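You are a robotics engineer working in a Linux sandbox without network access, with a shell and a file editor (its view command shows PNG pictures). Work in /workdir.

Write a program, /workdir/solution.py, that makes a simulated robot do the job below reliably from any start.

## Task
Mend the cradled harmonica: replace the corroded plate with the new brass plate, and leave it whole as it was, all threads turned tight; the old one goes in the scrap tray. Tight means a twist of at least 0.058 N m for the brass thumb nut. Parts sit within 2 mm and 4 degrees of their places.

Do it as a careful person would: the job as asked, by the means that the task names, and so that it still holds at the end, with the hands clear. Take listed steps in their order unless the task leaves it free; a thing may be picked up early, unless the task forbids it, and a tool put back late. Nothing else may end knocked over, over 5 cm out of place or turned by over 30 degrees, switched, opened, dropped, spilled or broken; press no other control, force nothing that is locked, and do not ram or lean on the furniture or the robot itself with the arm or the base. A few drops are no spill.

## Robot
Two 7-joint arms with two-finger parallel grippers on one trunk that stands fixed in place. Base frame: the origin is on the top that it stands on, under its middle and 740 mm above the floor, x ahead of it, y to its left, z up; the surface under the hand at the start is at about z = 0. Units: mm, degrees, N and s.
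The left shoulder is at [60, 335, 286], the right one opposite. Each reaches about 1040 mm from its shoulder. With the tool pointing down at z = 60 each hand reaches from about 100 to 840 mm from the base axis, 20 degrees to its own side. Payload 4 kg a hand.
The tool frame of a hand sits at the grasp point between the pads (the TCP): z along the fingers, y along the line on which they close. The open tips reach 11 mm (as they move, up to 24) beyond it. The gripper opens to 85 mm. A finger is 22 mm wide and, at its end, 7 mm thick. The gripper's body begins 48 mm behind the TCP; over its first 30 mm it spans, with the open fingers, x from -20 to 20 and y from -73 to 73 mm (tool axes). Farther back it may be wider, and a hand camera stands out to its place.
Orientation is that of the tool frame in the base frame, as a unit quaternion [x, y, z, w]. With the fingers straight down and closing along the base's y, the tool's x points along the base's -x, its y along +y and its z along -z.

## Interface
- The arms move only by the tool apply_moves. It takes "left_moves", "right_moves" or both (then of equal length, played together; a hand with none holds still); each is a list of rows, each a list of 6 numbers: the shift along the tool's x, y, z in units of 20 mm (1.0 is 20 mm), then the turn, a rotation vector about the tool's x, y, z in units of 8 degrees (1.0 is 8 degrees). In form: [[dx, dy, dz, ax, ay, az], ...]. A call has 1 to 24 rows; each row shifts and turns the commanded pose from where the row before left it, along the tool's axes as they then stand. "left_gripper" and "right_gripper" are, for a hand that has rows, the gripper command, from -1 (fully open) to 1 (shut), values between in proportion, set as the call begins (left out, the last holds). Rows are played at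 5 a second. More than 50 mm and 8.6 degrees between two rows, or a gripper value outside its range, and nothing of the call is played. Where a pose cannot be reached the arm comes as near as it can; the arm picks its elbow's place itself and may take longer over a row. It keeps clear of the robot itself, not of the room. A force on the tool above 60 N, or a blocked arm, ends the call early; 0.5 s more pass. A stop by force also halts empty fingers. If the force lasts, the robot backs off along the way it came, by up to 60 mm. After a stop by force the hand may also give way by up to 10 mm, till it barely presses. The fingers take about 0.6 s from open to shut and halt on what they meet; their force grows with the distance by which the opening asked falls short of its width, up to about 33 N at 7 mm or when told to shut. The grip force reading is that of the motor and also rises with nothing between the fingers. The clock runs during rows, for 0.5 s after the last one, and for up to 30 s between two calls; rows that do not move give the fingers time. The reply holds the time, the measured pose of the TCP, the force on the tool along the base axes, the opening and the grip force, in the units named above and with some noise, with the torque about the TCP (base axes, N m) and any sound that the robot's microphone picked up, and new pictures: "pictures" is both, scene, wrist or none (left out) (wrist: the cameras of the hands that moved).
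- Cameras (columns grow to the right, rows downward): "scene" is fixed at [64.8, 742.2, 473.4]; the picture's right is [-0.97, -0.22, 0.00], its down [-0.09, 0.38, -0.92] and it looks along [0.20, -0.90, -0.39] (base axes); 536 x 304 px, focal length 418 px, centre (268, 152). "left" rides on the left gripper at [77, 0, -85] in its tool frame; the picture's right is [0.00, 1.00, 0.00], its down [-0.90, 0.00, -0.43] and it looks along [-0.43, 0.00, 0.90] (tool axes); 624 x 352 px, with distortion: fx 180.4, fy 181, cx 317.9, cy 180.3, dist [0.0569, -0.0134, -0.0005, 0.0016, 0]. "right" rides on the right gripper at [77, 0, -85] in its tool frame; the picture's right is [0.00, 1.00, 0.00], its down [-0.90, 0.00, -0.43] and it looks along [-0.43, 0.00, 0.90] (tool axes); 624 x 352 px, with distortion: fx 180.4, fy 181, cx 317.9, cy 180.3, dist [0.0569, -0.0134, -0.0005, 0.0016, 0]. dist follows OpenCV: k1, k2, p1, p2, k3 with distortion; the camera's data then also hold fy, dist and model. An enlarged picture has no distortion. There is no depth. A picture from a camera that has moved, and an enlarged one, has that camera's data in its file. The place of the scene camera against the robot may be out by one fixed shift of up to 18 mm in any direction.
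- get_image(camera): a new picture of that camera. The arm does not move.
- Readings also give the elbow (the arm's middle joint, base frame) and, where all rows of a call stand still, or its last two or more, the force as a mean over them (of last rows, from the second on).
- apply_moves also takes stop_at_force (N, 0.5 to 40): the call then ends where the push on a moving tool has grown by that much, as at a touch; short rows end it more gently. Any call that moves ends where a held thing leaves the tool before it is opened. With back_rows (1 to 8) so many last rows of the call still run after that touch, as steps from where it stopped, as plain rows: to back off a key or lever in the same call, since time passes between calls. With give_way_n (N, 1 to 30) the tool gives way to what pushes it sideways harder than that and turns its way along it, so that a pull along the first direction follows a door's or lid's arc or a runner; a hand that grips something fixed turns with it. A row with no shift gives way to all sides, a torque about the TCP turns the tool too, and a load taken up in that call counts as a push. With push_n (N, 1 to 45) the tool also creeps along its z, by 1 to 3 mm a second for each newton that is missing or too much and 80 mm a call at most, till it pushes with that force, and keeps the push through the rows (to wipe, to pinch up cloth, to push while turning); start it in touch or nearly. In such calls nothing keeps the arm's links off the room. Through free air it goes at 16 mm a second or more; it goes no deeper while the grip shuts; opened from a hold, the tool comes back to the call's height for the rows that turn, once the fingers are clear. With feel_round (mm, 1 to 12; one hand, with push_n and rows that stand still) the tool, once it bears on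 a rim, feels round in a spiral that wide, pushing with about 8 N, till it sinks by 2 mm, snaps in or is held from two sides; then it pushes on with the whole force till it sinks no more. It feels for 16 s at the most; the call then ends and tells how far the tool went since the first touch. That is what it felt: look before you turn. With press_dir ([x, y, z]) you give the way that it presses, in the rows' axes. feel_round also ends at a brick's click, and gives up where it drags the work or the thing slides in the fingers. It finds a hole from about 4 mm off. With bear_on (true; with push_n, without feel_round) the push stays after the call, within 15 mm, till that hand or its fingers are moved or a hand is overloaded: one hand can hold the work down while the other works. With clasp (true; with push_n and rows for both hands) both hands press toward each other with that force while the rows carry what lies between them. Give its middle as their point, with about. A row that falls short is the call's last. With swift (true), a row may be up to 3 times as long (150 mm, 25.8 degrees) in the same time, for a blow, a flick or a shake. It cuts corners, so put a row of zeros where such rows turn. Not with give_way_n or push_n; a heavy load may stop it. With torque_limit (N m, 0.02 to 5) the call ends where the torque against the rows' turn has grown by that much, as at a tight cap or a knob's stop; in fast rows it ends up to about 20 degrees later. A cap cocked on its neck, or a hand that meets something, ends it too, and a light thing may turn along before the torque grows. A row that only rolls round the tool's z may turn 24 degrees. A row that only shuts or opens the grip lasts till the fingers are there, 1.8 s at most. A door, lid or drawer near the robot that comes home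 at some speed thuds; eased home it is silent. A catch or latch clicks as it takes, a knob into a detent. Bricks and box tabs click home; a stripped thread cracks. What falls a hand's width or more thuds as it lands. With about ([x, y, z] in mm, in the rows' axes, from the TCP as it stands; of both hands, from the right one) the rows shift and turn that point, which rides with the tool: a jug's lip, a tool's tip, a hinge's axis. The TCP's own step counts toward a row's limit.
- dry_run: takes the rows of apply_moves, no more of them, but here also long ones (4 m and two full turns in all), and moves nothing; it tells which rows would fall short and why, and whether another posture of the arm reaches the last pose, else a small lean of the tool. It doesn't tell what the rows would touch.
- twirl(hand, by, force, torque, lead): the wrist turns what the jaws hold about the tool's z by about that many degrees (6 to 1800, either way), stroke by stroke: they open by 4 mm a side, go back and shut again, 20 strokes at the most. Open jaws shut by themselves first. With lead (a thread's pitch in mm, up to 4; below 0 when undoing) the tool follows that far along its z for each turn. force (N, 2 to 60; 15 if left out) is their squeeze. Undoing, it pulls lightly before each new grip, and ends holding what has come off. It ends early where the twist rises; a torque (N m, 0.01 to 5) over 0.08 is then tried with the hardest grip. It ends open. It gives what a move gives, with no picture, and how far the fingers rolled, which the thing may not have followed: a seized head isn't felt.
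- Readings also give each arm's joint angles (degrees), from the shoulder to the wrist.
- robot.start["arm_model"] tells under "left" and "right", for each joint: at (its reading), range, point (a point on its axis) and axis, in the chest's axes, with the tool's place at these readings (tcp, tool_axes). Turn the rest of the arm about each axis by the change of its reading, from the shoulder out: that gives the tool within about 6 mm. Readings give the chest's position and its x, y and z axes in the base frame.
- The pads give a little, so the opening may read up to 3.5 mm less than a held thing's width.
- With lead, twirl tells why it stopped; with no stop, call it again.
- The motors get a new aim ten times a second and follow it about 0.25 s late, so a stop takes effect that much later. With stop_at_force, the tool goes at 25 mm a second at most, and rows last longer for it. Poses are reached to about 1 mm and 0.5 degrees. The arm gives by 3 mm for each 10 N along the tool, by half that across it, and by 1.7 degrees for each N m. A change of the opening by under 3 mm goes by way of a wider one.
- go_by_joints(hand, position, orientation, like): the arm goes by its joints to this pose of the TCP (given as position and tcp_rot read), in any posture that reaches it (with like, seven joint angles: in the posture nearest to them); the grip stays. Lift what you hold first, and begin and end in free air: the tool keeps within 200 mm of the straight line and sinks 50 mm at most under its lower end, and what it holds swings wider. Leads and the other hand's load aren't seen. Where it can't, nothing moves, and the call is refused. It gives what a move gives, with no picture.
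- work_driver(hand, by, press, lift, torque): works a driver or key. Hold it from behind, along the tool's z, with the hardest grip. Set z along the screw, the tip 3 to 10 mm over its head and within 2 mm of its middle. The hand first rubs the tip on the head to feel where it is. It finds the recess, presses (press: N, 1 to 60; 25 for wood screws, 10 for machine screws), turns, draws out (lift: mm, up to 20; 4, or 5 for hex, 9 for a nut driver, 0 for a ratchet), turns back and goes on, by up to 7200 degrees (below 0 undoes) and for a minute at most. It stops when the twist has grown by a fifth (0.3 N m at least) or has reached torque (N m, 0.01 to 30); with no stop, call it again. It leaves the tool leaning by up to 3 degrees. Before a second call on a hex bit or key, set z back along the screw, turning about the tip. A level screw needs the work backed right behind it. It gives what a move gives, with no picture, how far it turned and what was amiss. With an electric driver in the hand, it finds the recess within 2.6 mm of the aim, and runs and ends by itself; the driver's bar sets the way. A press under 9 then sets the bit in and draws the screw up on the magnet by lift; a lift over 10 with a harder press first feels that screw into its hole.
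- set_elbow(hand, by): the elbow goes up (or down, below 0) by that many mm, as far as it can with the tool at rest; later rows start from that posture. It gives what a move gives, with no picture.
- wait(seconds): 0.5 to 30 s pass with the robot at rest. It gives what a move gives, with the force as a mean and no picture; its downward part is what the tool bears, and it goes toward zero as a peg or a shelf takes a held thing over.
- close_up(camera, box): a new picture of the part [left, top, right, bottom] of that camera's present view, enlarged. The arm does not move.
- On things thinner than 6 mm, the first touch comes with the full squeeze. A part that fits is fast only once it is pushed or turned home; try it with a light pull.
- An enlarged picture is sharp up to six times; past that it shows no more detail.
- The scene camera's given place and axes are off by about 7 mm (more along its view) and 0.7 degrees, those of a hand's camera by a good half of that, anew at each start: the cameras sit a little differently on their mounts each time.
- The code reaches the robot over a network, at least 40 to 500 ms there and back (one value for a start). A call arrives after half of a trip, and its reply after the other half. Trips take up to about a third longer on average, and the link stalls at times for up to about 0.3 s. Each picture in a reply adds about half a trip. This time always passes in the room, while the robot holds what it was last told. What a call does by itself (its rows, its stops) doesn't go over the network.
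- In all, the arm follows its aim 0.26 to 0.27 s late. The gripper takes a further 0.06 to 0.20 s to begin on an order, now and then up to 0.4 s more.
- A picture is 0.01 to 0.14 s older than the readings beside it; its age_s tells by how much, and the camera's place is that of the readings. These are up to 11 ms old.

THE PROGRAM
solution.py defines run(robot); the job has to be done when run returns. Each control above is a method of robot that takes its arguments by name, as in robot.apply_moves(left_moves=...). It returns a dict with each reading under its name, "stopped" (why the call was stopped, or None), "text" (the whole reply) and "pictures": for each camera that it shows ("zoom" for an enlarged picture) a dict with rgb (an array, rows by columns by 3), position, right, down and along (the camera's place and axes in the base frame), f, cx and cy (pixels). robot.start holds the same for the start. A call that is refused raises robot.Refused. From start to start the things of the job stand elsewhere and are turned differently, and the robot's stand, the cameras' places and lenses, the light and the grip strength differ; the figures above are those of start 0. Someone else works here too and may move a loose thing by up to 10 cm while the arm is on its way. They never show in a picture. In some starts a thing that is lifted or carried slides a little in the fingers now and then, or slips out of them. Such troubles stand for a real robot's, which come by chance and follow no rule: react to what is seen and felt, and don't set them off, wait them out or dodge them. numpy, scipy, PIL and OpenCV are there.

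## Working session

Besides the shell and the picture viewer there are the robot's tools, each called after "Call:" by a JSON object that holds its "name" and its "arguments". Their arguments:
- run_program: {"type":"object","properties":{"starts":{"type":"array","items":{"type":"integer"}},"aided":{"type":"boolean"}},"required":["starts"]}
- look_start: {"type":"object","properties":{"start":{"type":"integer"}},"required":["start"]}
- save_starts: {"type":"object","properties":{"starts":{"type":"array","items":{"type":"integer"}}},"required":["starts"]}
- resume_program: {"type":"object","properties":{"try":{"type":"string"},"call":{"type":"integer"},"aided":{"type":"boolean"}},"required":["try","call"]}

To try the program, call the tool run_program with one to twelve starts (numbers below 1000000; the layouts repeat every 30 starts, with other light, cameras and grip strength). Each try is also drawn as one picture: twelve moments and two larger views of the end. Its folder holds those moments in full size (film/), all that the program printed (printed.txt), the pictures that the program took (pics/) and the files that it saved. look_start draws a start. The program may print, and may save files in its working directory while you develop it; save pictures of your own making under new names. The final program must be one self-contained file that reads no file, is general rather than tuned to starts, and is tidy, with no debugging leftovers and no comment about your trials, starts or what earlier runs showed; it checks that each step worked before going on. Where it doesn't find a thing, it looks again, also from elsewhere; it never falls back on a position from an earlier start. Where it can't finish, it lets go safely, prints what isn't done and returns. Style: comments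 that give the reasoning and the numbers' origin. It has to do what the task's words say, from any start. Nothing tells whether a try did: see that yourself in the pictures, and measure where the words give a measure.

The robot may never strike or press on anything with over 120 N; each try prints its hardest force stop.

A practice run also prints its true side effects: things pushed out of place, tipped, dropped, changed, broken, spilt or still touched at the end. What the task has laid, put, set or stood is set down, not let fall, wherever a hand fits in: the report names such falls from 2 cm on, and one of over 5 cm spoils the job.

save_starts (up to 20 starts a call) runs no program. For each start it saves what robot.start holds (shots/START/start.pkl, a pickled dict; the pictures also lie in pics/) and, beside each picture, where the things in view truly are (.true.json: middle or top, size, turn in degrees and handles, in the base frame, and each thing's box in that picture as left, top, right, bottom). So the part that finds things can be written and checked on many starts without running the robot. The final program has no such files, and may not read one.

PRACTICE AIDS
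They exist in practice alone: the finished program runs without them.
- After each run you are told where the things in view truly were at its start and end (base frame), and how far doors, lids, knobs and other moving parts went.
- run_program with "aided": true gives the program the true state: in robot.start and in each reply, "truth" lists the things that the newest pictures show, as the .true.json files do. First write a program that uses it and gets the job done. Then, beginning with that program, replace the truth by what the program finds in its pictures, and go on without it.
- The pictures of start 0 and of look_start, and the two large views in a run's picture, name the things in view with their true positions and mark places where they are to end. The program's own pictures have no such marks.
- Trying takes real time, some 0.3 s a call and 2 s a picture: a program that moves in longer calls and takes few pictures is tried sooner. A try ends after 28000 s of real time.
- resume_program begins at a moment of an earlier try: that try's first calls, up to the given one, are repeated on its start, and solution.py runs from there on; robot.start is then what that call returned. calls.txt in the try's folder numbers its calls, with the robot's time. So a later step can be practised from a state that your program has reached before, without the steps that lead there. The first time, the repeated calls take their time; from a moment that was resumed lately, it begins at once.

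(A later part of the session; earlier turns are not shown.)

```bash
cd /workdir && sed -n 420,900p solution.py
```

```text
        self.free = colours(view.sample(self.grid))["green"] & view.shows(self.grid)

    def crowding(self, sizes, heading, margin):
        """For each point, the share of the rectangles there that isn't bare board."""
        shapes = [box_points(np.add(size, margin), heading, self.RES)[0] / self.RES for size in sizes]
        return sum(1 - gather(self.free, shape, 1.0) for shape in shapes)

    def claim(self, near, heading, sizes):
        """A place near the given one where all these concentric rectangles are free, roomy if it can be."""
        options = []
        for turn in (0, 90):
            # The cost is in mm of way: a hundredth of the area taken weighs as much as 80 mm.
            crowded = self.crowding(sizes, heading + turn, 0)
            cost = (np.linalg.norm(self.grid - near, axis=-1) + turn / 3 + 8000 * crowded
                    + 200 * self.crowding(sizes, heading + turn, 16))
            at = np.unravel_index(cost.argmin(), cost.shape)
            options.append((cost[at], crowded[at], Place(self.grid[at], heading + turn)))
        _, crowded, place = min(options, key=lambda option: option[0])
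        if crowded > 0.03:
            raise Trouble("there is no room on the board to put the parts down")
        inside = np.abs(frame(place).inv().apply((self.grid - place.centre).reshape(-1, 3))[:, :2])
        for size in sizes:
            self.free &= ~(inside < np.divide(size, 2)).all(1).reshape(self.free.shape)
        return place


# ---------------------------------------------------------------- moving

# From the robot's description and its arm model.
SHOULDER = np.array([60.0, -335.0, 286.0])
WRIST = 309.5  # behind the TCP
CAMERA = np.array([77.0, 0.0, -85.0])
CAMERA_AXES = [[0, 1, 0], [-0.903, 0, -0.43], [-0.43, 0, 0.903]]
STILL = [[0.0] * 6]
HOVER = 90.0  # the TCP's height at which the fingertips clear the nuts on the harmonica by 13 mm
# (point, heading, lean, joints) in free air: the right wrist in the middle of its ranges, the left arm out of the way.
RIGHT_REST = ([280, 50, 235], 90, 0, [60, 22, 0, 90, 0, 68, 30])
LEFT_REST = ([290, 570, 340], 0, 0, [-46, 3, 0, 97, 0, 80, 46])


def facing(heading, lean=0.0):
    """The tool pointing down; a lean swings the fingers toward the heading."""
    return Rot.from_euler("ZY", [heading + 180, 180 + lean], degrees=True)


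def tip_reach(width):
    """How far the fingertips stand beyond the TCP at this opening."""
    return float(np.interp(width, [14, 30, 40, 60, 85], [24.4, 23.4, 22.4, 18.6, 10.9]))


def in_reach(point, heading, lean=0.0):
    """The elbow's range keeps the wrist 243 to 735 mm from the shoulder; the trunk and the arms' feet take 120 mm.

    The upper arm (421 mm) stands straight up when the wrist is a forearm (314 mm) from the point
    above the shoulder. There joints 1 and 3 wind up against each other, so the wrist keeps away.
    """
    turn = facing(heading, lean)
    wrist = point - turn.apply([0, 0, WRIST])
    posts = (SHOULDER, SHOULDER * [1, -1, 1], SHOULDER * 0)
    clear = all(apart(p, post) > 120 for p in (point, point + turn.apply(CAMERA), wrist) for post in posts)
    arm = wrist - SHOULDER
    return clear and 248 < np.linalg.norm(arm) < 726 and np.linalg.norm(arm - [0, 0, 421]) > 345


def pose_for(place, hold):
    """The hand's (point, heading, lean) when what it holds is at this place."""
    return place.centre + frame(place).apply(hold.shift), place.heading, place.pitch + hold.lean


class Hand:
    """One hand. Rows are relative to the commanded pose, so that pose is tracked as the aim."""

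    def __init__(self, robot, side):
        self.robot, self.side = robot, side
        self.z_error = 0.0
        self.mount = np.zeros(6)
        self.held_width = None  # while it is set, each reply is checked for a slip
        self.heading = 90.0
        self.lens = robot.start["pictures"][side]
        self.read(robot.start)
        self.anchor()

    def read(self, reply):
        """Takes the readings from a reply. The heading is counted on past a full turn, as the wrist winds."""
        self.reply = reply
        own = {key[len(self.side) + 1:]: value for key, value in reply.items() if key.startswith(self.side)}
        self.p = np.array(own["position"], float) - [0, 0, self.z_error]
        self.turn = Rot.from_quat(own["tcp_rot"])
        ahead = self.turn.apply([1, 0, 0])
        self.heading += (heading_of(ahead) - self.heading + 180) % 360 - 180
        self.lean = np.degrees(np.arcsin(ahead[2]))
        self.width, self.joints = own["grip_width"], own["joint angles"]
        self.force = np.array(own.get("mean force", own["ft_force"]), float)

    def anchor(self):
        self.aim, self.aim_turn = self.p, self.turn

    def correct_height(self, error):
        """Takes note that the tool is by so much lower than it was taken to be."""
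        self.z_error += error
        self.read(self.reply)
        self.anchor()

    def play(self, rows, width=None, **how):
        """Plays rows; returns why they were cut short, or None."""
        if width is not None:
            how[f"{self.side}_gripper"] = float(np.clip(1 - 2 * width / 85, -1, 1))
        for first in range(0, len(rows), 24):
            some = np.array(rows[first:first + 24], float)
            # Halfway through the rows' roll is within half a turn of wherever they stop.
            self.heading -= 4 * some[:, 5].sum()
            self.read(self.robot.apply_moves(**{f"{self.side}_moves": some.tolist()}, **how))
            stop = self.reply["stopped"] or ("out of reach" if "out of reach" in self.reply["text"] else None)
            # After a stop, and in calls that push, the robot aims anew from where the tool is.
            if stop or "push_n" in how:
                self.anchor()
            if self.held_width and (self.width < self.held_width - 3 or "left the tool" in (stop or "")):
                self.held_width = None
                raise Slipped("it slipped out of the fingers")
            if stop:
                return stop
        return None

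    def move(self, point, heading=None, lean=0.0, step=25.0, width=None, still=0):
        """A straight move through free air; without a heading the hand doesn't turn."""
        point, start = np.array(point, float), self.aim_turn
        turn = start if heading is None else facing(heading, lean)
        swing = np.radians([0, 0, 0 if heading is None else heading - self.heading])
        rest = (start.inv() * Rot.from_rotvec(-swing) * turn).as_rotvec()
        angle = np.degrees(np.linalg.norm(swing) + np.linalg.norm(rest))
        n = int(np.ceil(max(np.linalg.norm(point - self.aim) / step, angle / 8, 1)))
        turns = [Rot.from_rotvec(swing * i / n) * start * Rot.from_rotvec(rest * i / n) for i in range(n + 1)]
        rows = [np.r_[a.inv().apply(point - self.aim) / (20 * n), (a.inv() * b).as_rotvec(degrees=True) / 8]
                for a, b in zip(turns, turns[1:])]
        # Down among the things, a move ends at a touch, before it can shove the board.
        among_things = point[2] < min(HOVER - 1, self.aim[2] + 3)
        self.aim, self.aim_turn = point, turn
        stop = self.play(rows + STILL * still, width, **({"stop_at_force": 4} if among_things else {}))
        # Nearly shut fingers that have touched something count as holding it, and their leaving ends the call.
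        if "left the tool" in (stop or ""):
            return self.move(point, heading, lean, step, still=still)
        if stop:
            raise Stopped(f"a move was stopped ({stop})")
        # Each reading is the aim plus scatter, so a share of it keeps the tracked aim from drifting.
        self.aim = point + 0.3 * (self.p - point)
        self.aim_turn = turn * Rot.from_rotvec(0.3 * (turn.inv() * self.turn).as_rotvec())

    def swing(self, point, heading, lean, posture, roll=0.0):
        """Goes there by the joints, into the posture nearest to the given one; a roll is the last joint's alone."""
        turn = facing(heading, lean) * Rot.from_euler("z", roll, degrees=True)
        try:
            reply = self.robot.go_by_joints(hand=self.side, position=list(map(float, point)),
                                            orientation=turn.as_quat().tolist(), like=[*posture[:6], posture[6] + roll])
        except self.robot.Refused as refusal:
            raise Stopped(f"a move was refused ({refusal})") from None
        self.heading = heading
        self.read(reply)
        self.anchor()
        if self.reply["stopped"]:
            raise Stopped(f"a move was stopped ({self.reply['stopped']})")

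    def lower(self, point):
        """Goes down to the point; tells whether it met something before."""
        try:
            self.move(point, step=12)
        except Stopped:
            return True
        return False

    def settle(self, point, heading, lean=0.0, across=0.7, high=0.7, askew=0.6):
        """Every move lands with about 0.5 mm of scatter, so it is repeated till it lands close enough."""
        for attempt in range(40):
            slack = 1 + max(0, attempt - 12) * 0.06
            if (apart(self.p, point) < across * slack and abs(self.p[2] - point[2]) < high * slack
                    and np.degrees((facing(heading, lean).inv() * self.turn).magnitude()) < askew * slack):
                return
            self.move(point, heading, lean, step=4)
        raise Trouble("the hand doesn't come to rest where it should")

    def roll(self, angle, width=None, **how):
        """Turns about the tool's z, clockwise from above; with a width, the fingers go there first."""
        n = max(int(np.ceil(abs(angle) / (8 if "about" in how else 24))), 1)
        self.aim_turn = self.aim_turn * Rot.from_euler("z", angle, degrees=True)
        return self.play(STILL * (width is not None) + [[0, 0, 0, 0, 0, angle / (8 * n)]] * n, width, **how)

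    def rise(self, z, step=15.0):
        if z > self.p[2] + 1:
            self.move(at_height(self.p, z), step=step)

    def travel(self, point, heading, lean=0.0, width=None):
        """Up, across and down, so that nothing is swept off the board."""
        # Leaning takes joint 6 through zero, from where rows can bring the wrist back flipped.
        if not self.held_width and (self.joints[5] < 3 or abs(self.joints[4]) > 85):
            self.rise(170)
            self.swing(*RIGHT_REST)
        z = max(min(self.p[2], HOVER), point[2])
        if min(z, HOVER) > self.p[2] + 3:
            self.rise(min(z, HOVER))
        if abs(self.heading - heading) > 60 and abs(self.lean) < 2 and not self.held_width:
            self.roll(self.heading - heading)
        self.move(at_height(point, z), heading, lean, width=width, still=1)
        if z > point[2] + 1:
            self.move(point, step=15, still=1)

    def nose(self, way, force, distance):
        """Creeps up (1) or down (-1). Unlike rows, this has next to no sideways scatter."""
        # The robot creeps by about 2.2 mm a second, or 0.45 mm a row, for each newton.
        rows = int(np.clip(distance / (0.45 * force), 3, 12))
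        before = self.p[2]
        self.play(STILL * rows, push_n=force, press_dir=self.turn.inv().apply([0, 0, way]).tolist())
        return way * (self.p[2] - before)

    def sink(self, z, force=1.5):
        """Sinks to z; tells whether the tool came to bear on something before. 1.5 N is well above the noise."""
        for _ in range(40):
            left = self.p[2] - z
            if left < 0.3:
                return False
            if self.nose(-1, force, 0.8 * left) < 0.25 and self.force[2] > 0.4 * force:
                break
        return True

    def rub(self):
        """Presses lightly and goes round a square of 4 mm, so that what rests on a rim slides into its place."""
        legs = ((1, 1), (-2, 0), (0, -2), (2, 0), (0, 2), (-1, -1))
        self.play([[x / 40, y / 40, 0, 0, 0, 0] for x, y in legs for _ in range(4)], push_n=1.5)

    def sweep(self, way):
        """Slides the fingertips along what they rest on; gives up at a force that would move the board."""
        goal = self.p + way
        for _ in range(12):
            rest = at_height(goal - self.p, 0)
            step = rest / max(np.linalg.norm(rest) / 12, 1)
            if np.linalg.norm(rest) < 2 or np.hypot(*self.force[:2]) > 3 or not in_reach(self.p + step, self.heading):
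                return
            row = self.turn.inv().apply(step) / (20 * 4)
            self.play([[*row, 0, 0, 0]] * 4, push_n=1, press_dir=self.turn.inv().apply([0, 0, -1]).tolist())

    def draw_up(self, z, force=3.0):
        """Rises to z unless the load is caught; a pull of 3 N harms nothing."""
        while self.p[2] < z:
            if self.nose(1, force, z - self.p[2] + 1) < 0.3:
                return False
        return True

    def grip(self, width):
        self.held_width = None
        self.play(STILL * 2, width)

    def twirl(self, **how):
        reply = self.robot.twirl(hand=self.side, **how)
        self.read(reply)
        self.anchor()
        return reply

    def look(self):
        return View(self.robot.get_image(camera=self.side)["pictures"][self.side], self.mount, bool(self.held_width))

    def look_at(self, point, half=0.0):
        """A close-up of the place, at least so many mm to each side; 104 px of the view is six times."""
        axes = self.turn.apply(CAMERA_AXES)
        wide = View({**self.lens, "position": self.p + self.turn.apply(CAMERA),
                     "right": axes[0], "down": axes[1], "along": axes[2]}, self.mount)
        corners = wide.pixels(point + np.array([[-1, -1, 0], [-1, 1, 0], [1, -1, 0], [1, 1, 0]]) * half)
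        middle = wide.pixels(point)
        low, high = np.minimum(corners.min(0), middle - [52, 36]), np.maximum(corners.max(0), middle + [52, 36])
        box = [int(v) for v in (*np.clip(low, 0, [600, 330]), *np.clip(high, 20, [624, 352]))]
        return View(self.robot.close_up(camera=self.side, box=box)["pictures"]["zoom"], self.mount)


# ---------------------------------------------------------------- the job

NUT_TIPS = 48.2                 # the fingertips' height while they turn a nut: 2 mm over the cover's hump
SWING = 157.5                   # half a stroke; the last joint goes 175 degrees each way
TWIST = 0.11                    # N m: the 0.058 asked for, plus twice the noise of the torque reading
TRAY_RIMS = (20, 23, 26, 29)    # the tray is 20 mm high and may stand on the table, the board or both
# A free place within both arms' reach for turning a part over, and the left hand's heading, lean and joints there.
MEETING = Place(np.array([320.0, 80.0, 160.0]), 90, 20)
LEFT_AT_MEETING = (90, -70, [-46, 46, -30, 137, -60, 52, -12])
# A plate that lies flat on the board is thinner than the fingertips' chamfer, so it waits on a thicker part.
STOOLS = {SILVER: COVER, OLD: COMB, BRASS: COMB}


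class Job:
    """What is known of the things, and the steps. Each step can be begun anew after a setback."""

    def __init__(self, robot):
        self.robot = robot
        self.hand, self.left = Hand(robot, "right"), Hand(robot, "left")
        self.studs = None   # their tips, first the one at the red dots
        self.home = None    # where they stood at first
        self.tray = None    # the place of its rim
        self.spots = {}     # where on the board the parts are to wait
        self.places = {}    # where the parts that aren't on the harmonica were last seen or left
        self.hold = None    # how the part in the right hand lies there
        self.skew = 0.0     # the sideways error that the camera has left after its mount is fitted

    @property
    def middle(self):
        return self.studs.mean(0)

    @property
    def heading(self):
        return heading_of(self.studs[0] - self.studs[1])

    def place_studs(self, middle, heading):
        self.studs = at_height(middle, STUD_TIP) + np.outer([1, -1], along(heading)) * HALF_SPAN

    # ------------------------------------------------------------ looking

    def hover(self, target, earlier=()):
        """Brings the camera as straight over the target as it goes, but 65 mm or more from the earlier views."""
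        hand, options = self.hand, []
        for heading, ahead, aside in product((90, 135, 180), (-20, 0, 35, 70), range(-140, 141, 35)):
            eye = target + along(heading) * ahead + along(heading + 90) * aside
            point = at_height(eye - along(heading) * CAMERA[0], HOVER)
            if all(apart(eye, view.eye) > 65 for view in earlier):
                # A straight view counts most, then little turning, then staying over the board.
                cost = np.hypot(1.2 * ahead, aside) + abs(heading - hand.heading) / 9 + apart(point, self.middle) / 20
                # Beyond the board's far edge, some 160 mm behind the harmonica, the leaflet stands upright.
                cost += 2 * max(point[0] - self.middle[0] - 160, 0)
                options.append((cost, point, heading))
        for _, point, heading in sorted(options, key=lambda option: option[0]):
            if in_reach(point, heading):
                return hand.travel(point, heading)
        raise Trouble("the hand can't get to where it has to look")

    def overlook(self, near):
        """Yields at one viewpoint after another round the place, high enough to see the whole board."""
        for heading, shift in ((180, (0, 0)), (90, (0, 0)), (180, (-50, -130)), (180, (-50, 130))):
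            point = at_height(near - along(heading) * 35, 235) + [*shift, 0]
            while not in_reach(point, heading):
                point += 0.1 * (np.array([280, 30, 235]) - point)
            self.hand.travel(point, heading)
            yield

    def pinpoint(self, find, guess):
        """A hole's place in space, from two viewpoints, or None; also the pictures."""
        self.hover(guess)
        first = self.hand.look_at(guess, 28)
        a = find(first, [guess] + [first.slide(guess, z) for z in range(4, 60, 9)], 15)
        views = [first]
        # A part that lies tilted shows its hole only to the side that it faces.
        while a is not None and len(views) < 3:
            self.hover(a, views)
            views.append(self.hand.look_at(a, 28))
            b = find(views[-1], [first.slide(a, z) for z in a[2] + np.arange(-16, 17, 4)], 2.5)
            if b is not None:
                return crossing(first, a, views[-1], b), [first, views[-1]]
        return None, views

    def measure(self, part, guess):
        """The place of the part, from its two holes and its red dot, or None if it isn't near the guess."""
        holes, dots, shift = [], [], 0
        for near, outward in zip(holes_of(part, guess)[::-1], (guess.heading + 180, guess.heading)):
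            hole, views = self.pinpoint(partial(find_hole, part), near + shift)
            if hole is None:
                return None
            holes.insert(0, hole)
            dots.insert(0, max(redness(view, hole, outward) for view in views))
            shift = along(outward) * (along(outward) @ (hole - near))
        # A dot gives a redness of 0.5 or more, a plain end about 0.1. It is on the upper face only.
        if dots[1] > dots[0] + 0.25:
            holes.reverse()
        axis = holes[0] - holes[1]
        span = np.linalg.norm(axis)
        tipped = 180 * (max(dots) < 0.35 and part != OLD)
        face = np.mean(holes, 0)
        place = Place(face - [0, 0, part.top if tipped else part.face], heading_of(axis),
                      np.degrees(np.arcsin(axis[2] / span)), tipped)
        # All parts have the same holes, so those of the harmonica and of the other parts are ruled out.
        taken = any(face[2] < there.centre[2] + (other.face + other.top + part.face) / 2
                    for other, there in self.places.items() if other != part and apart(face, there.centre) < 4)
        seated = apart(place.centre, self.middle) < 2 and place.centre[2] < part.seat + 2
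        # The old plate and the new one look most alike, and their places are the least well known.
        twin = self.places.get({OLD: BRASS, BRASS: OLD}.get(part))
        mixed_up = twin is not None and apart(place.centre, twin.centre) < 20
        return None if abs(span - 2 * HALF_SPAN) > 1.5 or taken or seated or mixed_up else place

    def measure_nut(self, nut, guess):
        """The nut's place, whichever way up it is, or None if it isn't near the guess."""
        near = guess.centre + [0, 0, nut.top]
        top, views = self.pinpoint(partial(find_ring, NUT_RINGS), near)
        if top is None:
            place = find_lying_nut(views[0], near, 15)
        else:
            boss_up = any(ring_map(view, top, BOSS_RING, 0.5, 6)[2].max() > 0.45 for view in views)
            place = Place(top - [0, 0, nut.top], guess.heading, tipped=180 * boss_up)
        return place if place and apart(place.centre, self.other_nut(nut)) > 6 else None

    def other_nut(self, nut):
        end = 1 - NUTS.index(nut)
        return self.places[NUTS[end]].centre if NUTS[end] in self.places else self.studs[end]

    def guesses(self, part):
        """Yields where the part may be: first where it was left, then what looks like it from high up."""
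        last = self.places[part]
        yield last
        for _ in self.overlook(last.centre):
            if part in NUTS:
                near = at_height(last.centre, BOARD + part.top)
                found = find_nuts(self.hand.look_at(near, 140), near, 140, 4)
                found = [last._replace(centre=top - [0, 0, part.top]) for top in found
                         if apart(top, self.other_nut(part)) > 10]
            else:
                # It may lie on the board, on the cradle or on the stack; where other parts lie comes last.
                size = (LENGTH, part.width)
                fits = find_boxes(self.hand.look(), last.centre, 170, (12, 28, 44), size, part.colour, 6)
                known = [self.middle] + [there.centre for other, there in self.places.items() if other != part]
                fits.sort(key=lambda fit: 0.4 * (min(apart(fit[1].centre, k) for k in known) < 8) - fit[0])
                found = [Place(box.centre, toward(box.heading, last.heading)) for _, box in fits]
            yield from found[:3]

    def look_for(self, part):
        """Notes where the part is. Tells whether it lies level and as high as it was left; None if it isn't seen."""
        last = self.places[part]
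        for guess in self.guesses(part):
            place = (self.measure_nut if part in NUTS else self.measure)(part, guess)
            if place:
                # The height that it was left at is known better than two pictures can tell it.
                level = abs(place.centre[2] - last.centre[2]) < 2 and abs(place.pitch) < 1.2
                if level:
                    place = place._replace(centre=at_height(place.centre, last.centre[2]), pitch=0)
                self.places[part] = place
                return level
        return None

    def locate(self, part):
        """Like look_for, but what doesn't show its holes beside the cradle is taken to stand on edge there."""
        for side in (1, -1, 0):
            level = self.look_for(part)
            if level is not None:
                return level
            beside = side and self.beside_cradle(part, side)
            if not beside:
                raise Trouble(f"the {part.name} isn't to be seen")
            self.topple(part, *beside)

    def locate_tray(self):
        """Finds the tray; returns the picture."""
        for _ in self.overlook(self.tray.centre):
            view = self.hand.look()
            (score, tray), = find_boxes(view, self.tray.centre, 250, TRAY_RIMS, TRAY, "red", 1)
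            if score > 0.6:
                self.tray = tray
                return view
        raise Trouble("the scrap tray isn't to be seen")

    def sight_stud(self, end, z=HOVER, reach=6.0):
        """Measures a stud, or the nut on it. From 94 mm back the camera sees past the end of a held part."""
        bare = NUTS[end] in self.places
        guess, heading = at_height(self.studs[end], STUD_TIP if bare else NUT_SEAT + NUT_HEIGHT + 1), self.heading
        self.hand.travel(at_height(guess - along(heading) * 94, z), heading)
        view = self.hand.look_at(guess, 25)
        middle = find_ring(STUD_RINGS if bare else NUT_RINGS, view, [guess], reach)
        if middle is None:
            raise Lost("the harmonica isn't where it was")
        self.studs[end] = at_height(middle, STUD_TIP)
        return view

    def measure_studs(self, z=HOVER, reach=6.0):
        """Measures both studs; returns the pictures."""
        views = [self.sight_stud(end, z, reach) for end in (1, 0)][::-1]
        if abs(apart(*self.studs) - 2 * HALF_SPAN) > 1.5:
            raise Lost("the studs aren't to be made out")
        return views

    def confirm_studs(self):
        """The holes of a waiting part can pass for studs from one viewpoint, but they lie 20 mm or more lower."""
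        self.measure_studs(reach=16)
        tip, _ = self.pinpoint(partial(find_ring, STUD_RINGS if NUTS[0] in self.places else NUT_RINGS), self.studs[0])
        if tip is None or tip[2] < STUD_TIP - 5:
            raise Lost("the studs aren't to be made out")

    def find_harmonica(self, near, reach, heading, confirm):
        """Tries what looks like the harmonica's topmost part from high up, till a closer look confirms it."""
        top = next((part for part in (COVER, SILVER, COMB, OLD, BRASS) if part not in self.places), COVER)
        known, size = self.studs, (LENGTH + 3, top.width + 3)
        for _ in self.overlook(near):
            for _, box in find_boxes(self.hand.look(), near, reach, (30, 43), size, top.colour, 3):
                self.place_studs(box.centre, toward(box.heading, heading))
```

```bash
cd /workdir && sed -n 900,1250p solution.py
```

```text
                self.place_studs(box.centre, toward(box.heading, heading))
                with suppress(Lost):
                    return confirm()
        self.studs = known
        raise Trouble("the harmonica isn't to be seen")

    def touch(self, point, heading, highest, lowest):
        """The height at which the nearly shut fingertips come to bear, or None if they get down to the lowest."""
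        hand, tips = self.hand, tip_reach(4)
        hand.travel(at_height(point, HOVER), heading, width=4)
        hand.settle(at_height(point, highest + 4 + tips), heading, across=0.5, high=1.5)
        touched = hand.sink(lowest + tips)
        return hand.p[2] - tips if touched else None

    def feel(self, point, highest, lowest):
        """Like touch, and the hand rises again."""
        height = self.touch(point, self.heading, highest, lowest)
        self.hand.rise(HOVER)
        return height

    # ------------------------------------------------------------ getting ready

    def clear_left_arm(self):
        self.left.rise(340, step=40)
        self.left.swing(*LEFT_REST)

    def survey(self):
        """Finds the harmonica, and the rough places of the brass plate and the tray."""
        area = np.array([255.0, 30.0, 0.0])  # the table before the robot is searched 330 mm round this point
        self.hand.rise(310, step=25)
        self.find_harmonica(area, 330, 90, self.calibrate)
        self.home = self.studs.copy()
        next(self.overlook(area))
        view = self.hand.look()
        (_, brass), = find_boxes(view, area, 330, [RAIL + BRASS.top], (LENGTH, BRASS.width), BRASS.colour, 1)
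        (_, self.tray), = find_boxes(view, area, 330, TRAY_RIMS, TRAY, "red", 1)
        self.places[BRASS] = Place(at_height(brass.centre, RAIL), brass.heading)

    def calibrate(self):
        """Fits the error of the camera's mount to eight sightings of one nut, then measures both."""
        hand, top = self.hand, NUT_SEAT + NUT_HEIGHT
        hand.mount = np.zeros(6)
        hand.travel(at_height(self.middle + [73, 0, 0], 150), 180, width=36)
        (_, box), = find_boxes(hand.look(), self.middle, 25, [44], (166, 32), "metal", 1)
        self.place_studs(box.centre, box.heading)
        # The nut in easier reach is seen from near and far, from all sides and in all parts of the picture.
        end = int(self.middle[1] > 70)
        guess = at_height(self.studs[end], top)
        poses = [(180, (73, 0, 100)), (180, (73, 0, 40)), (180, (-10, 0, 45)), (90, (80, 55, 40)),
                 (90, (80, -55, 40)), (90, (-60, 0, 40)), (10, (30, 0, 40)), (90, (73, 0, 40))]
        sightings = []

        def misfit(x):
            # Each error in units of its likely size: 4 mm and 0.4 degrees for the mount, 0.1 mm for a sighting.
            errors = [x[:6] / [4, 4, 5, 0.4, 0.4, 0.4]]
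            for view, pixel in sightings:
                view.remount(x[:6])
                miss = view.pixels(at_height(x[6:], top)) - pixel
                errors.append(miss / view.lens * np.linalg.norm(view.eye - guess) / 0.1)
            return np.concatenate(errors)

        for tried, (heading, offset) in enumerate(poses):
            hand.travel(guess - facing(heading).apply(offset), heading, width=60)
            view = hand.look_at(guess, 25)
            hole = find_ring(NUT_RINGS, view, [guess], 18)
            if hole is not None:
                sightings.append((view, view.pixels(hole)))
                fit = least_squares(misfit, np.r_[hand.mount, hole[:2]], loss="soft_l1", f_scale=3)
                hand.mount, guess = fit.x[:6], at_height(fit.x[6:], top)
            elif tried - len(sightings) >= 2:
                raise Lost("there is no nut on it")
        self.studs += at_height(guess - self.studs[end], 0)
        hand.grip(36)
        dots = [redness(view, at_height(stud, COVER.seat + COVER.top), self.heading + turn)
                for view, stud, turn in zip(self.measure_studs(reach=16), self.studs, (0, 180))]
        if dots[1] > dots[0] + 0.25:
            self.studs = self.studs[::-1].copy()

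    def plan_spots(self):
        """Picks bare places on the board for what is still on the harmonica, the long parts first."""
        next(self.overlook(self.middle + [30, 0, 0]))
        room = FreeRoom(self.hand.look_at(at_height(self.middle + [45, 0, 0], BOARD), 170), self.middle)
        for part, near in zip((COMB, COVER, *NUTS), (self.middle, self.middle, *self.studs)):
            if part not in self.places:
                # Room for the part and for the open fingers at its middle, with 4 mm to spare.
                sizes = [(30, 50)] if part in NUTS else [(LENGTH + 8, 36), (30, 62)]
                self.spots[part] = room.claim(near, self.heading, sizes)

    def touch_board(self):
        """The readings of height are off by up to 2 mm, which is more than a plate is thick."""
        self.plan_spots()
        height = self.feel(self.spots[COMB].centre, BOARD + 4, BOARD - 4)
        if height is None or height > BOARD + 3:
            raise Trouble("the board isn't at the height that it should be")
        self.hand.correct_height(height - BOARD)

    def get_ready(self):
        self.clear_left_arm()
        for _ in range(3):
            try:
                self.survey()
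                return self.touch_board()
            except Trouble as trouble:
                print(f"Getting ready: {trouble}")
        raise Trouble("the things of the job can't be made out")

    # ------------------------------------------------------------ taking up and putting down

    def close_on(self, part, place, lean):
        """Squeezes with about 25 N and notes how the part lies in the hand."""
        hand = self.hand
        hand.grip(part.width - (5 if part in NUTS else 7))
        hand.play(STILL * 2)
        shift = frame(place).inv().apply(hand.p - place.centre)
        if abs(hand.width - part.width) > (1.5 if abs(lean) > 20 else 1.0):
            raise Trouble(f"the fingers missed the {part.name}")
        hand.held_width, self.hold = hand.width, Hold(shift * [1, 0, 1], lean)

    def comes_free(self, part, rise):
        """Draws the held part up. If it sticks or brings more than its own weight along, it is put back.

        With the noise of the reading, a free nut pulls with 0.5 N at the most and a free plate with 1 N.
        """
        hand, start, limit = self.hand, self.hand.p[2], 0.75 if part in NUTS else 1.5
        for up in (1.5, rise) if part in NUTS else (rise,):
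            free = hand.draw_up(start + up, 2 * limit)
            hand.play(STILL * 6)
            # Friction in the cradle can bear the harmonica's weight, but only with a push from the side.
            load = np.linalg.norm(hand.force) if part in NUTS and up == rise else -hand.force[2]
            if not free or load > limit:
                hand.sink(start)
                return False
        return True

    def lift(self, part, place):
        """Straight up till clear of the studs, then level at carrying height."""
        hand = self.hand
        point, heading, lean = pose_for(Place(at_height(place.centre, part.carry), place.heading), self.hold)
        on_studs = apart(place.centre, self.middle) < LENGTH and place.centre[2] > 24
        if not self.comes_free(part, max(on_studs * (STUD_TIP + 1 - place.centre[2]), 3)):
            raise Trouble(f"the {part.name} is caught")
        hand.rise(point[2], step=10)
        if place.pitch:
            hand.move(at_height(point, hand.p[2]), heading, lean)

    def leaves_studs(self, part):
        """Draws the last plate up by 10 mm and tells whether the lower cover, too light to be felt, stays behind.

        The far stud is seen from the side, between the fingers. If it has come along, it shows above its old tip.
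        """
        hand, start = self.hand, self.hand.p[2]
        hand.draw_up(start + 10)
        tip, rise = self.studs[1] + [0, 0, 2], hand.p[2] - start
        return rise < 6 or not stud_shows(hand.look_at(tip), tip, rise - 4, self.heading)

    def lift_off(self, part):
        """Takes the topmost part off the studs."""
        hand = self.hand
        self.measure_studs()
        place = Place(at_height(self.middle, part.seat), self.heading)
        point = place.centre - facing(place.heading).apply([0, self.skew, part.tips + tip_reach(part.width)])
        hand.travel(point + [0, 0, 10], place.heading, width=part.width + 6)
        hand.settle(point, place.heading, across=0.5, high=0.3, askew=0.3)
        self.close_on(part, place, 0.0)
        if part != OLD or self.leaves_studs(part):
            self.lift(part, place._replace(centre=at_height(place.centre, hand.p[2] - self.hold.shift[2])))
            # The fingers centre what they hold, so its holes show what sideways error the camera has left.
            with suppress(Trouble):
                self.skew = self.holes_in_hand(part)[:, 1].mean()
            with suppress(Lost):
                self.sight_stud(0, hand.p[2])
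                return
            hand.settle(at_height(point, hand.p[2]), place.heading)
        hand.sink(point[2] - 3)
        if hand.p[2] > point[2] + 0.5:
            hand.rub()
        hand.grip(part.width + 8)
        self.hold = None
        # The fingertips reached too deep; a quarter of the range in which they grip a plate alone is taken off.
        hand.correct_height(0.3)
        raise Trouble(f"the studs came up with the {part.name}")

    def grips(self, part):
        """Yields (place, hold, whether it is upright and in the middle) for the grips in reach, the best first."""
        place, tips = self.places[part], tip_reach(part.width)
        if part in NUTS:
            headings = [place.heading, heading_of(-along(place.heading))] if place.tipped == 90 else [90, 180, 135, 45]
            choices = [(place._replace(heading=heading), offset) for heading in headings for offset in (0, 7, -7)]
        else:
            # The raised end of a leaning part is the likeliest to stand free.
            offsets = (0, 60, 85, 35, -35, -60, -85) if abs(place.pitch) > 3 else (0, 35, -35, 60, -60, 83, -83)
            choices = [(place, offset * np.copysign(1, place.pitch)) for offset in offsets]
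        # Small leans only help the reach. A steep one brings the pads' corners down to a plate that lies flat.
        upright, steep = [0, -6, 6, -12, 12, 20], [35, -30, 25, -25]
        kinds = [upright] if part not in STOOLS else [steep] if place.centre[2] < BOARD + 2.5 else [upright, steep]
        for (place, offset), leans in product(choices, kinds):
            for lean in leans:
                sin, cos = np.sin(np.radians(lean)), np.cos(np.radians(lean))
                corner = np.clip(0.3 * lean, -8, 8) * (part not in NUTS)
                hold = Hold(np.array([offset - tips * sin + corner * cos, 0, tips * cos + 11 * abs(sin)]), lean)
                if all(in_reach(*pose_for(at._replace(centre=at_height(at.centre, z)), hold))
                       for at in (place, self.parking(part)) for z in (at.centre[2], part.carry)):
                    yield place, hold, offset == 0 == lean
                    break

    def pick_up(self, part):
        """Takes a loose part wherever the fingers get down beside it; tells whether the grip is a plain one."""
        hand, blocked = self.hand, 0
        for _ in range(18):
            before = self.places[part].centre
            level = self.locate(part)
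            blocked *= apart(before, self.places[part].centre) < 5
            grip = next(islice(self.grips(part), blocked, None), None)
            if grip is None:
                break
            place, hold, plain = grip
            # A plate that has to be taken anew goes on its stool, which the laden hand can't look for.
            if part in (SILVER, BRASS) and blocked < 2 and not (plain and level):
                if not hides(place, holes_of(STOOLS[part], self.places[STOOLS[part]])):
                    self.look_for(STOOLS[part])
            down, heading, lean = pose_for(place, hold)
            hand.travel(at_height(down, max(HOVER, down[2] + 30)), heading, lean, part.width + 6)
            above = down + [0, 0, part.top + 4]
            # What lies a little above the board is propped up on one side, and its other edge is on the board.
            propped = (place.centre[2] - BOARD) * (part in (COVER, COMB) and place.centre[2] < BOARD + 8)
            # The holes don't show a roll about the long axis; at 20 degrees one edge lies 5 mm lower.
            deeper = max(propped, 5 * (blocked > 0 and part not in NUTS))
            if not hand.lower(above):
                hand.settle(above, heading, lean, across=0.7, high=2.5)
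                hand.sink(down[2] + (2.0 if place.tipped == 90 else part.tips - deeper))
            overlap = down[2] + part.top - hand.p[2]
            if overlap > (1.1 if abs(hold.lean) > 20 else 0.6 * (part.top - part.tips)):
                with suppress(Trouble):
                    self.close_on(part, place, hold.lean)
                if self.hold:
                    self.lift(part, place)
                    return plain and level and not propped
                hand.grip(part.width + 6)
            hand.rise(HOVER)
            blocked += 1
            # What juts out past the cradle's end can be taken there, so the other grips come first.
            alongside = apart(place.centre, self.middle) < 75 or blocked > 4
            if alongside and place.centre[2] < BOARD + 6 and (beside := self.beside_cradle(part)):
                self.rake(*beside)
        raise Trouble(f"the fingers don't get down beside the {part.name}")

    def set_down(self, part, place, clearance=8.0, force=2.5):
        """Carries what is held there, sinks till it rests and lets go."""
        hand = self.hand
        point, heading, lean = pose_for(place, self.hold)
        hand.travel(at_height(point, max(hand.p[2], point[2] + clearance)), heading, lean)
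        hand.lower(point + [0, 0, clearance])
        hand.sink(point[2] - place.centre[2] - 3, force)
        self.places[part] = place
        hand.grip(hand.width + 4.5)
        self.hold = None
        hand.move(hand.p + [0, 0, 10], step=5)

    def parking(self, part):
        """Where a part waits."""
        if part not in STOOLS:
            return self.spots[part]
        under = self.places[STOOLS[part]]
        return under._replace(centre=under.centre + [0, 0, STOOLS[part].top])

    def park(self, part):
        if part in self.places:
            self.pick_up(part)
        else:
            if part not in STOOLS:
                self.plan_spots()
            self.lift_off(part)
        self.set_down(part, self.parking(part))

    def tip(self, nut):
        """Gives the held nut a quarter turn: it is taken anew leaning one way and put down leaning the other."""
        hand = self.hand
        # The leans add up to 85 degrees; the nut's own weight does the rest.
        back, ahead = (Hold([0, 0, 6.6] - facing(0, lean).apply([-6.5, 0, 20]), lean) for lean in (50, -35))
        benches = [Place(at_height(self.middle + [85, -y, 0], BOARD), 90) for y in (0, 30, 60)]
        bench = next((at for at in benches if in_reach(*pose_for(at, ahead))), benches[-1])
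        self.set_down(nut, bench)
        point, heading, lean = pose_for(bench, back)
        hand.rise(HOVER)
        hand.travel(point + [0, 0, 20], heading, lean, nut.width + 6)
        hand.settle(point + [0, 0, 20], heading, lean, high=2.5)
        hand.sink(point[2] - 3)
        self.close_on(nut, bench, lean)
        self.hold = ahead
        self.set_down(nut, bench, 14)

    def turn_over(self, part):
        """The left hand takes the held part by its end, rolls half a turn and gives it back."""
        hand, left = self.hand, self.left
        axis, up = frame(MEETING).apply([[1, 0, 0], [0, 0, 1]])
        end = MEETING.centre + up * part.top / 2 + axis * (LENGTH / 2 - 5)
        (point, heading, lean), rolled = pose_for(MEETING, self.hold), 0
        hand.travel(point - 60 * axis, heading, lean)
        try:
            left.swing(end + 80 * axis, *LEFT_AT_MEETING)
            hand.move(point, heading, lean, still=1)
            left.swing(end, *LEFT_AT_MEETING)
            left.grip(part.width - 7)
            if left.width < part.width - 3:
                raise Trouble(f"the left hand missed the {part.name}")
            hand.grip(part.width + 20)
            hand.move(point + 45 * up, heading, lean)
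            hand.move(point + 45 * up - 70 * axis, heading, lean)
            # The robot plans only small turns with a load. If one is refused, the part is taken back as it was.
            for step in (45, -45):
                with suppress(Stopped):
                    while 0 <= rolled + step <= 180:
                        left.swing(end, *LEFT_AT_MEETING, rolled + step)
                        rolled += step
                    break
            hand.move(point + 45 * up, heading, lean)
            hand.move(*pose_for(MEETING, Hold(np.array([0, 0, tip_reach(part.width) - 7]), 0.0)), step=10, still=1)
            self.close_on(part, MEETING, 0.0)
        finally:
            if not hand.held_width and abs(left.width - part.width) < 3:
                left.lower(left.p - [0, 0, 100])
            left.grip(85)
            left.swing(end + 80 * axis, *LEFT_AT_MEETING, rolled)
            left.swing(*LEFT_REST)
        hand.move(*pose_for(Place(at_height(MEETING.centre, part.carry + 12), MEETING.heading), self.hold))
        self.set_down(part, self.parking(part), 16)

    def beside_cradle(self, part, side=1):
        """For a long part there: the direction of its far end, the one away from the cradle, and its near hole."""
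        place, axes = self.places[part], frame(Place(self.middle, self.heading))
        ahead, aside, _ = axes.inv().apply(place.centre - self.middle)
        if part in NUTS or abs(ahead) > LENGTH or abs(aside) > 55:
            return None
        forward, outward = axes.apply(np.diag(np.copysign(1, [-ahead, side * aside, 0]))[:2])
        return forward, outward, min(holes_of(part, place), key=lambda hole: hole @ forward)

    def rake(self, forward, outward, hole):
        """Pushes a part that lies against the cradle slantwise by one end, which gains about 10 mm."""
        # The fingers come down 5 mm behind the part's end, and clear of the cradle, which is 36 mm wide.
        behind = hole - 24 * forward + max(35 - (hole - self.middle) @ outward, 0) * outward
        self.touch(behind, self.heading, STUD_TIP - 4, -4)
        self.hand.sweep(6 * forward)
        self.hand.sweep(50 * forward + 28 * outward)
        self.hand.rise(HOVER)

    def topple(self, part, forward, outward, hole):
        """Lays flat what may stand on edge beside the cradle, by a stroke from the harmonica's axis outward."""
        hand, across, start = self.hand, self.heading + 90, at_height(self.middle, OLD.seat + OLD.top + 3)
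        if part != COMB:
            # The stack leaves the fingers no room behind a thin part, so it is first pushed out past the cradle's end.
            behind = self.middle + 30.5 * outward + ((hole - self.middle) @ forward - 31) * forward
```

```bash
cd /workdir && sed -n 1250,1560p solution.py
```

```text
            behind = self.middle + 30.5 * outward + ((hole - self.middle) @ forward - 31) * forward
            self.touch(behind, across, STUD_TIP - 4, -4)
            hand.sweep(((self.middle - hand.p) @ forward - 58) * forward)
            start = at_height(self.middle + 103 * forward, BOARD + NUT_HEIGHT + 2)
        self.touch(start - 3 * outward, across, STUD_TIP - 4, start[2])
        with suppress(Stopped):
            hand.move(hand.p + (75 if part == COMB else 48) * outward, step=8)
        hand.rise(HOVER)

    def take(self, part):
        """Gets the part into the upright hand, by its middle and the right way up; till then it takes it anew."""
        for _ in range(6):
            plain, tipped = self.pick_up(part), self.places[part].tipped
            if tipped and part in NUTS:
                self.tip(part)
            elif not plain:
                self.set_down(part, self.parking(part))
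            elif tipped:
                self.turn_over(part)
            else:
                return
        raise Trouble(f"the {part.name} can't be got straight into the hand")

    # ------------------------------------------------------------ the plates, the comb and the cover

    def in_tray(self):
        """The plate's place on the tray's floor, 16 mm under the rim; tilted if the hand gets there no other way."""
        for pitch in (0, -4, 4, -8, 8, -12, 12, -16, 16, -22, 22):
            place = Place(self.tray.centre - [0, 0, 16], toward(self.tray.heading, self.hand.heading), pitch)
            if all(in_reach(*pose_for(place._replace(centre=place.centre + [0, 0, up]), self.hold)) for up in (0, 55)):
                return place
        raise Trouble("the scrap tray is out of reach")

    def lies_in_tray(self, part, view):
        """Whether the plate shows in the tray with its corners inside the rim (194 by 64 mm)."""
        size, face = (LENGTH, part.width), self.tray.centre[2] - 14
        (score, box), = find_boxes(view, self.tray.centre, 30, [face], size, part.colour, 1)
        corners = box.centre + frame(box).apply(list(product((-0.5, 0.5), (-0.5, 0.5), [0])) * np.r_[size, 0])
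        inside = np.abs(frame(self.tray).inv().apply(corners - self.tray.centre))[:, :2]
        return score > 0.5 and (inside < [97, 32]).all()

    def scrap(self, part):
        """Lays the old plate in the tray, unless it lies there."""
        hand, view = self.hand, self.locate_tray()
        if part not in self.places:
            self.lift_off(part)
        elif self.lies_in_tray(part, view):
            return
        else:
            self.pick_up(part)
        goal = self.in_tray()
        dip = LENGTH / 2 * abs(np.sin(np.radians(goal.pitch)))
        hand.travel(*pose_for(goal._replace(centre=at_height(goal.centre, part.carry + dip)), self.hold))
        if not tray_is_at(hand.look(), self.tray):
            raise Trouble("the scrap tray isn't where it was")
        self.set_down(part, goal, 20 + dip, 5 if goal.pitch else 2.5)
        # Open fingers nearly fill the tray's width and could take it along.
        hand.grip(20)
        if not self.lies_in_tray(part, self.locate_tray()):
            raise Trouble(f"the {part.name} isn't in the tray")

    def holes_in_hand(self, part):
        """The held part's holes in the tool's axes. Their distance shows whether it has tilted."""
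        hand = self.hand
        guesses = [hand.p + hand.turn.apply([x, 0, self.hold.shift[2] - part.face]) for x in (HALF_SPAN, -HALF_SPAN)]
        holes = [find_hole(part, hand.look_at(guess), [guess], 8) for guess in guesses]
        if holes[0] is None or holes[1] is None or abs(apart(*holes) - 2 * HALF_SPAN) > 2.8:
            raise Trouble(f"the {part.name} has slid in the fingers")
        return hand.turn.inv().apply(np.array(holes) - hand.p)

    def install(self, part):
        """Lowers a part over the studs."""
        hand = self.hand
        if part not in self.places:
            return
        # The part may have fallen so that it hides a stud; they are sighted again once it is in the hand.
        with suppress(Lost):
            self.measure_studs()
        self.take(part)
        depth = self.hold.shift[2]
        # Studs and holes are seen at the same place in the picture, so that the camera's errors cancel.
        for attempt in range(4):
            before = self.studs[0].copy()
            self.sight_stud(0, part.carry + depth)
            if attempt or apart(before, self.studs[0]) > 0.7:
                self.measure_studs(part.carry + depth)
            near, far = self.holes_in_hand(part)
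            heading = self.heading + np.degrees(np.arctan2(near[1] - far[1], 2 * HALF_SPAN))
            inside = near - (near - far) / np.linalg.norm(near - far) * HALF_SPAN
            point = at_height(self.middle - facing(heading).apply(inside), part.carry - 1.5 + depth)
            hand.move(at_height(point, hand.p[2]), heading, step=8)
            hand.settle(point, heading, across=0.4, high=1.2, askew=0.3)
            hand.sink(part.seat + depth - 3)
            # More than 6 mm too high it is on the studs' tips; less, and it has caught on the way down.
            if 1.3 < hand.p[2] - depth - part.seat < 6:
                hand.rub()
            if hand.p[2] - depth < part.seat + 1.3:
                hand.grip(part.width + 8)
                self.hold = None
                del self.places[part]
                return
            if not self.comes_free(part, part.carry + depth - hand.p[2]):
                break
        raise Trouble(f"the {part.name} doesn't go over the studs")

    # ------------------------------------------------------------ the nuts

    def regrip(self, nut, heading, squeeze=9):
        """Lets go, rolls back to the heading and takes hold again round the stud's axis."""
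        hand, point = self.hand, at_height(self.studs[NUTS.index(nut)], NUT_TIPS + tip_reach(14))
        hand.held_width = None
        if abs(hand.heading - heading) > 5:
            # The open fingers sweep over the cover's hump and would throw the harmonica out of its cradle.
            if hand.p[2] < point[2] - 0.8:
                hand.grip(21)
                hand.draw_up(point[2] - 0.5, 1.5)
            hand.roll(hand.heading - heading, 21)
        hand.settle(point, heading, askew=1.5)
        hand.grip(squeeze)
        if not 11.5 < hand.width < 15.5:
            raise Trouble(f"the fingers missed the {nut.name}")

    def reach_for(self, nut, heading):
        """Brings the open fingers over a nut that sits on its stud."""
        end = NUTS.index(nut)
        self.sight_stud(end)
        self.hand.travel(at_height(self.studs[end], HOVER), heading, width=22)

    def unscrew(self, nut):
        """Undoes a nut and puts it on the board."""
        hand = self.hand
        if nut in self.places:
            return self.park(nut)
        self.plan_spots()
        self.reach_for(nut, 90 - SWING)
        # The first stroke has the hardest grip, to break the nut loose. Six turns of thread take seven strokes.
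        for stroke in range(12):
            self.regrip(nut, 90 - SWING, 9 if stroke else 0)
            hand.roll(-2 * SWING)
            if stroke < 6:
                continue
            hand.held_width, self.hold = hand.width, Hold(np.array([0, 0, hand.p[2] - NUT_FREE]), 0.0)
            if self.comes_free(nut, 4):
                hand.draw_up(nut.carry + self.hold.shift[2])
                return self.set_down(nut, self.parking(nut))
            # A nut that has dropped back onto its stud hangs on the thread's end till it is run on a little.
            self.hold = hand.held_width = None
            hand.roll(90)
        raise Trouble(f"the {nut.name} doesn't come off")

    def start_nut(self, nut):
        """Sets the held nut on its stud and gives it the first turn, pressing lightly."""
        hand, end, depth, heading = self.hand, NUTS.index(nut), self.hold.shift[2], 90 + SWING
        for _ in range(4):
            self.sight_stud(end, nut.carry + depth)
            guess = hand.p + hand.turn.apply([0, 0, depth - nut.top])
            hole = find_ring(NUT_RINGS[:1], hand.look_at(guess), [guess], 6)
            if hole is None or apart(hole, guess) > 2.5:
                raise Trouble(f"the {nut.name} has slid in the fingers")
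            inside = hand.turn.inv().apply(hole - hand.p)
            point = at_height(self.studs[end] - facing(heading).apply(inside), STUD_TIP + 3 + depth)
            hand.travel(at_height(point, hand.p[2]), heading)
            hand.settle(point, heading, across=0.35, high=1.2)
            hand.sink(NUT_FREE + depth - 6)
            hand.roll(2 * SWING, push_n=2, about=inside.tolist())
            # The thread has taken if a light pull doesn't get the nut off again.
            if not self.comes_free(nut, 4):
                self.hold = None
                del self.places[nut]
                return
            hand.draw_up(nut.carry + depth)
        raise Trouble(f"the {nut.name} doesn't go onto its stud")

    def screw_on(self, nut):
        """Runs a nut down till it bears, twists it tight, and feels that it sits on the cover."""
        hand = self.hand
        if nut in self.places:
            self.take(nut)
            self.start_nut(nut)
        else:
            self.reach_for(nut, 90 + SWING)
        for _ in range(9):
            self.regrip(nut, 90 + SWING)
            if hand.roll(2 * SWING, torque_limit=0.06):
                break
        self.regrip(nut, 180)
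        # It is tight when the full twist is reached while the fingers roll no farther than their pads give.
        for _ in range(4):
            reply = hand.twirl(by=360, force=60, torque=TWIST)
            if "twist" in (reply["stopped"] or "") and abs(reply["fingers rolled"]) < 25:
                break
        else:
            raise Trouble(f"the {nut.name} doesn't get tight")
        hand.grip(24)
        top = self.feel(self.studs[NUTS.index(nut)], NUT_FREE + nut.top, nut.seat)
        if top is None or abs(top - nut.seat - nut.top) > 1.2:
            raise Trouble(f"the {nut.name} isn't down on the cover")

    # ------------------------------------------------------------ the whole

    def slide_home(self, part):
        """Takes the whole harmonica by this part and slides it, with its loose board, to where it stood at first."""
        hand, point = self.hand, at_height(self.middle, part.seat + part.tips + tip_reach(part.width))
        hand.travel(at_height(point, HOVER), self.heading, width=part.width + 8)
        hand.move(point, step=12)
        hand.grip(part.width - 7)
        shift, turn = self.home.mean(0) - self.middle, heading_of(self.home[0] - self.home[1]) - self.heading
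        start, heading = hand.p, hand.heading
        # A move ends once the push has grown by 4 N, which the board with its load may need to start sliding.
        for _ in range(3):
            with suppress(Stopped):
                hand.settle(start + shift, heading + turn, across=0.35, askew=0.4)
        self.place_studs(self.middle + hand.p - start, self.heading + hand.heading - heading)
        hand.grip(part.width + 8)

    def line_up(self, part):
        """Turning the nuts walks the board by a few mm; this leaves the harmonica where it was found."""
        for tries_left in (3, 2, 1, 0):
            self.measure_studs()
            off = max(map(apart, self.studs, self.home))
            # Less is within the cradle's play; more isn't from this work, but where someone else has put it.
            if not 0.9 < off < 30:
                return
            if tries_left:
                self.slide_home(part)
        print(f"The harmonica stays {off:.0f} mm from where it stood.")

    def let_go(self, part):
        """Frees the hand: what it holds goes to its waiting place, or else is put down where it is."""
        hand = self.hand
        with suppress(Trouble):
            # What has tilted in the fingers hangs lower, so it is carried higher.
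            if self.hold and hand.held_width and self.comes_free(part, 3):
                hand.draw_up(part.carry + 8 + self.hold.shift[2])
                self.set_down(part, self.parking(part))
        with suppress(Slipped):
            if self.hold and hand.held_width:
                hand.sink(self.hold.shift[2] - 3)
        if self.hold or hand.p[2] < HOVER - 5:
            hand.grip(hand.width + 6)
        if self.hold:
            under = hand.p - frame(Place(hand.p, hand.heading)).apply(self.hold.shift)
            self.places[part], self.hold = Place(at_height(under, BOARD), heading_of(along(hand.heading))), None
        hand.rise(HOVER)

    def recover(self, part, trouble):
        """Gets the hand free after a setback and notes where things are to be looked for."""
        self.let_go(part)
        if isinstance(trouble, Lost):
            with suppress(Trouble):
                return self.find_harmonica(self.middle, 130, self.heading, self.confirm_studs)
        # A part that wasn't to be had from the studs may have come along with the one above it.
        if part not in NUTS:
            self.places.setdefault(part, Place(at_height(self.middle, BOARD), self.heading))
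        if part in self.places and self.fell_home(part):
            del self.places[part]

    def fell_home(self, part):
        """What slips out right over the studs may simply have slid back down them."""
        home = self.studs[NUTS.index(part)] if part in NUTS else self.middle
        if apart(self.places[part].centre, home) > 6:
            return False
        if part in NUTS:
            self.locate(part)
            return apart(self.places[part].centre, home) < 1.2 and self.places[part].centre[2] < STUD_TIP - 1
        top = self.feel(home, STUD_TIP + part.top, part.seat - 2)
        return top is not None and abs(top - part.seat - part.top) < 0.9

    def persist(self, step, part):
        """Tries a step up to six times; tells whether it got done."""
        for _ in range(6):
            try:
                step(part)
                self.hand.rise(HOVER)
                return True
            except Trouble as trouble:
                print(f"{part.name}: {trouble}")
                with suppress(Trouble):
                    self.recover(part, trouble)
        return False

    def mend(self):
        """The whole job. Where a step can't be done, the hand lets go and the steps left are named."""
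        steps = ([("unscrew", self.unscrew, nut) for nut in NUTS[::-1]]
                 + [("take off", self.park, part) for part in (COVER, SILVER, COMB)]
                 + [("scrap", self.scrap, OLD)]
                 + [("put on", self.install, part) for part in (BRASS, COMB, SILVER, COVER)]
                 + [("tighten", self.screw_on, nut) for nut in NUTS[::-1]]
                 + [("line up", self.line_up, SILVER), ("check on", self.scrap, OLD)])
        try:
            self.get_ready()
            while steps:
                # Once the old plate is off, the rest doesn't depend on it, and the last step comes back to it.
                verb, step, part = steps[0]
                if not self.persist(step, part) and not (verb == "scrap" and OLD in self.places):
                    raise Trouble(f"six tries with the {part.name} failed")
                steps.pop(0)
            print("The harmonica is mended and the corroded plate is in the tray.")
        except (Trouble, self.robot.Refused) as trouble:
            print(f"Stopped: {trouble}. Not done:", ", ".join(f"{verb} the {part.name}" for verb, _, part in steps))
            with suppress(Trouble, self.robot.Refused):
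                self.let_go(steps[0][2])
                self.hand.rise(HOVER + 60)


def run(robot):
    Job(robot).mend()
```

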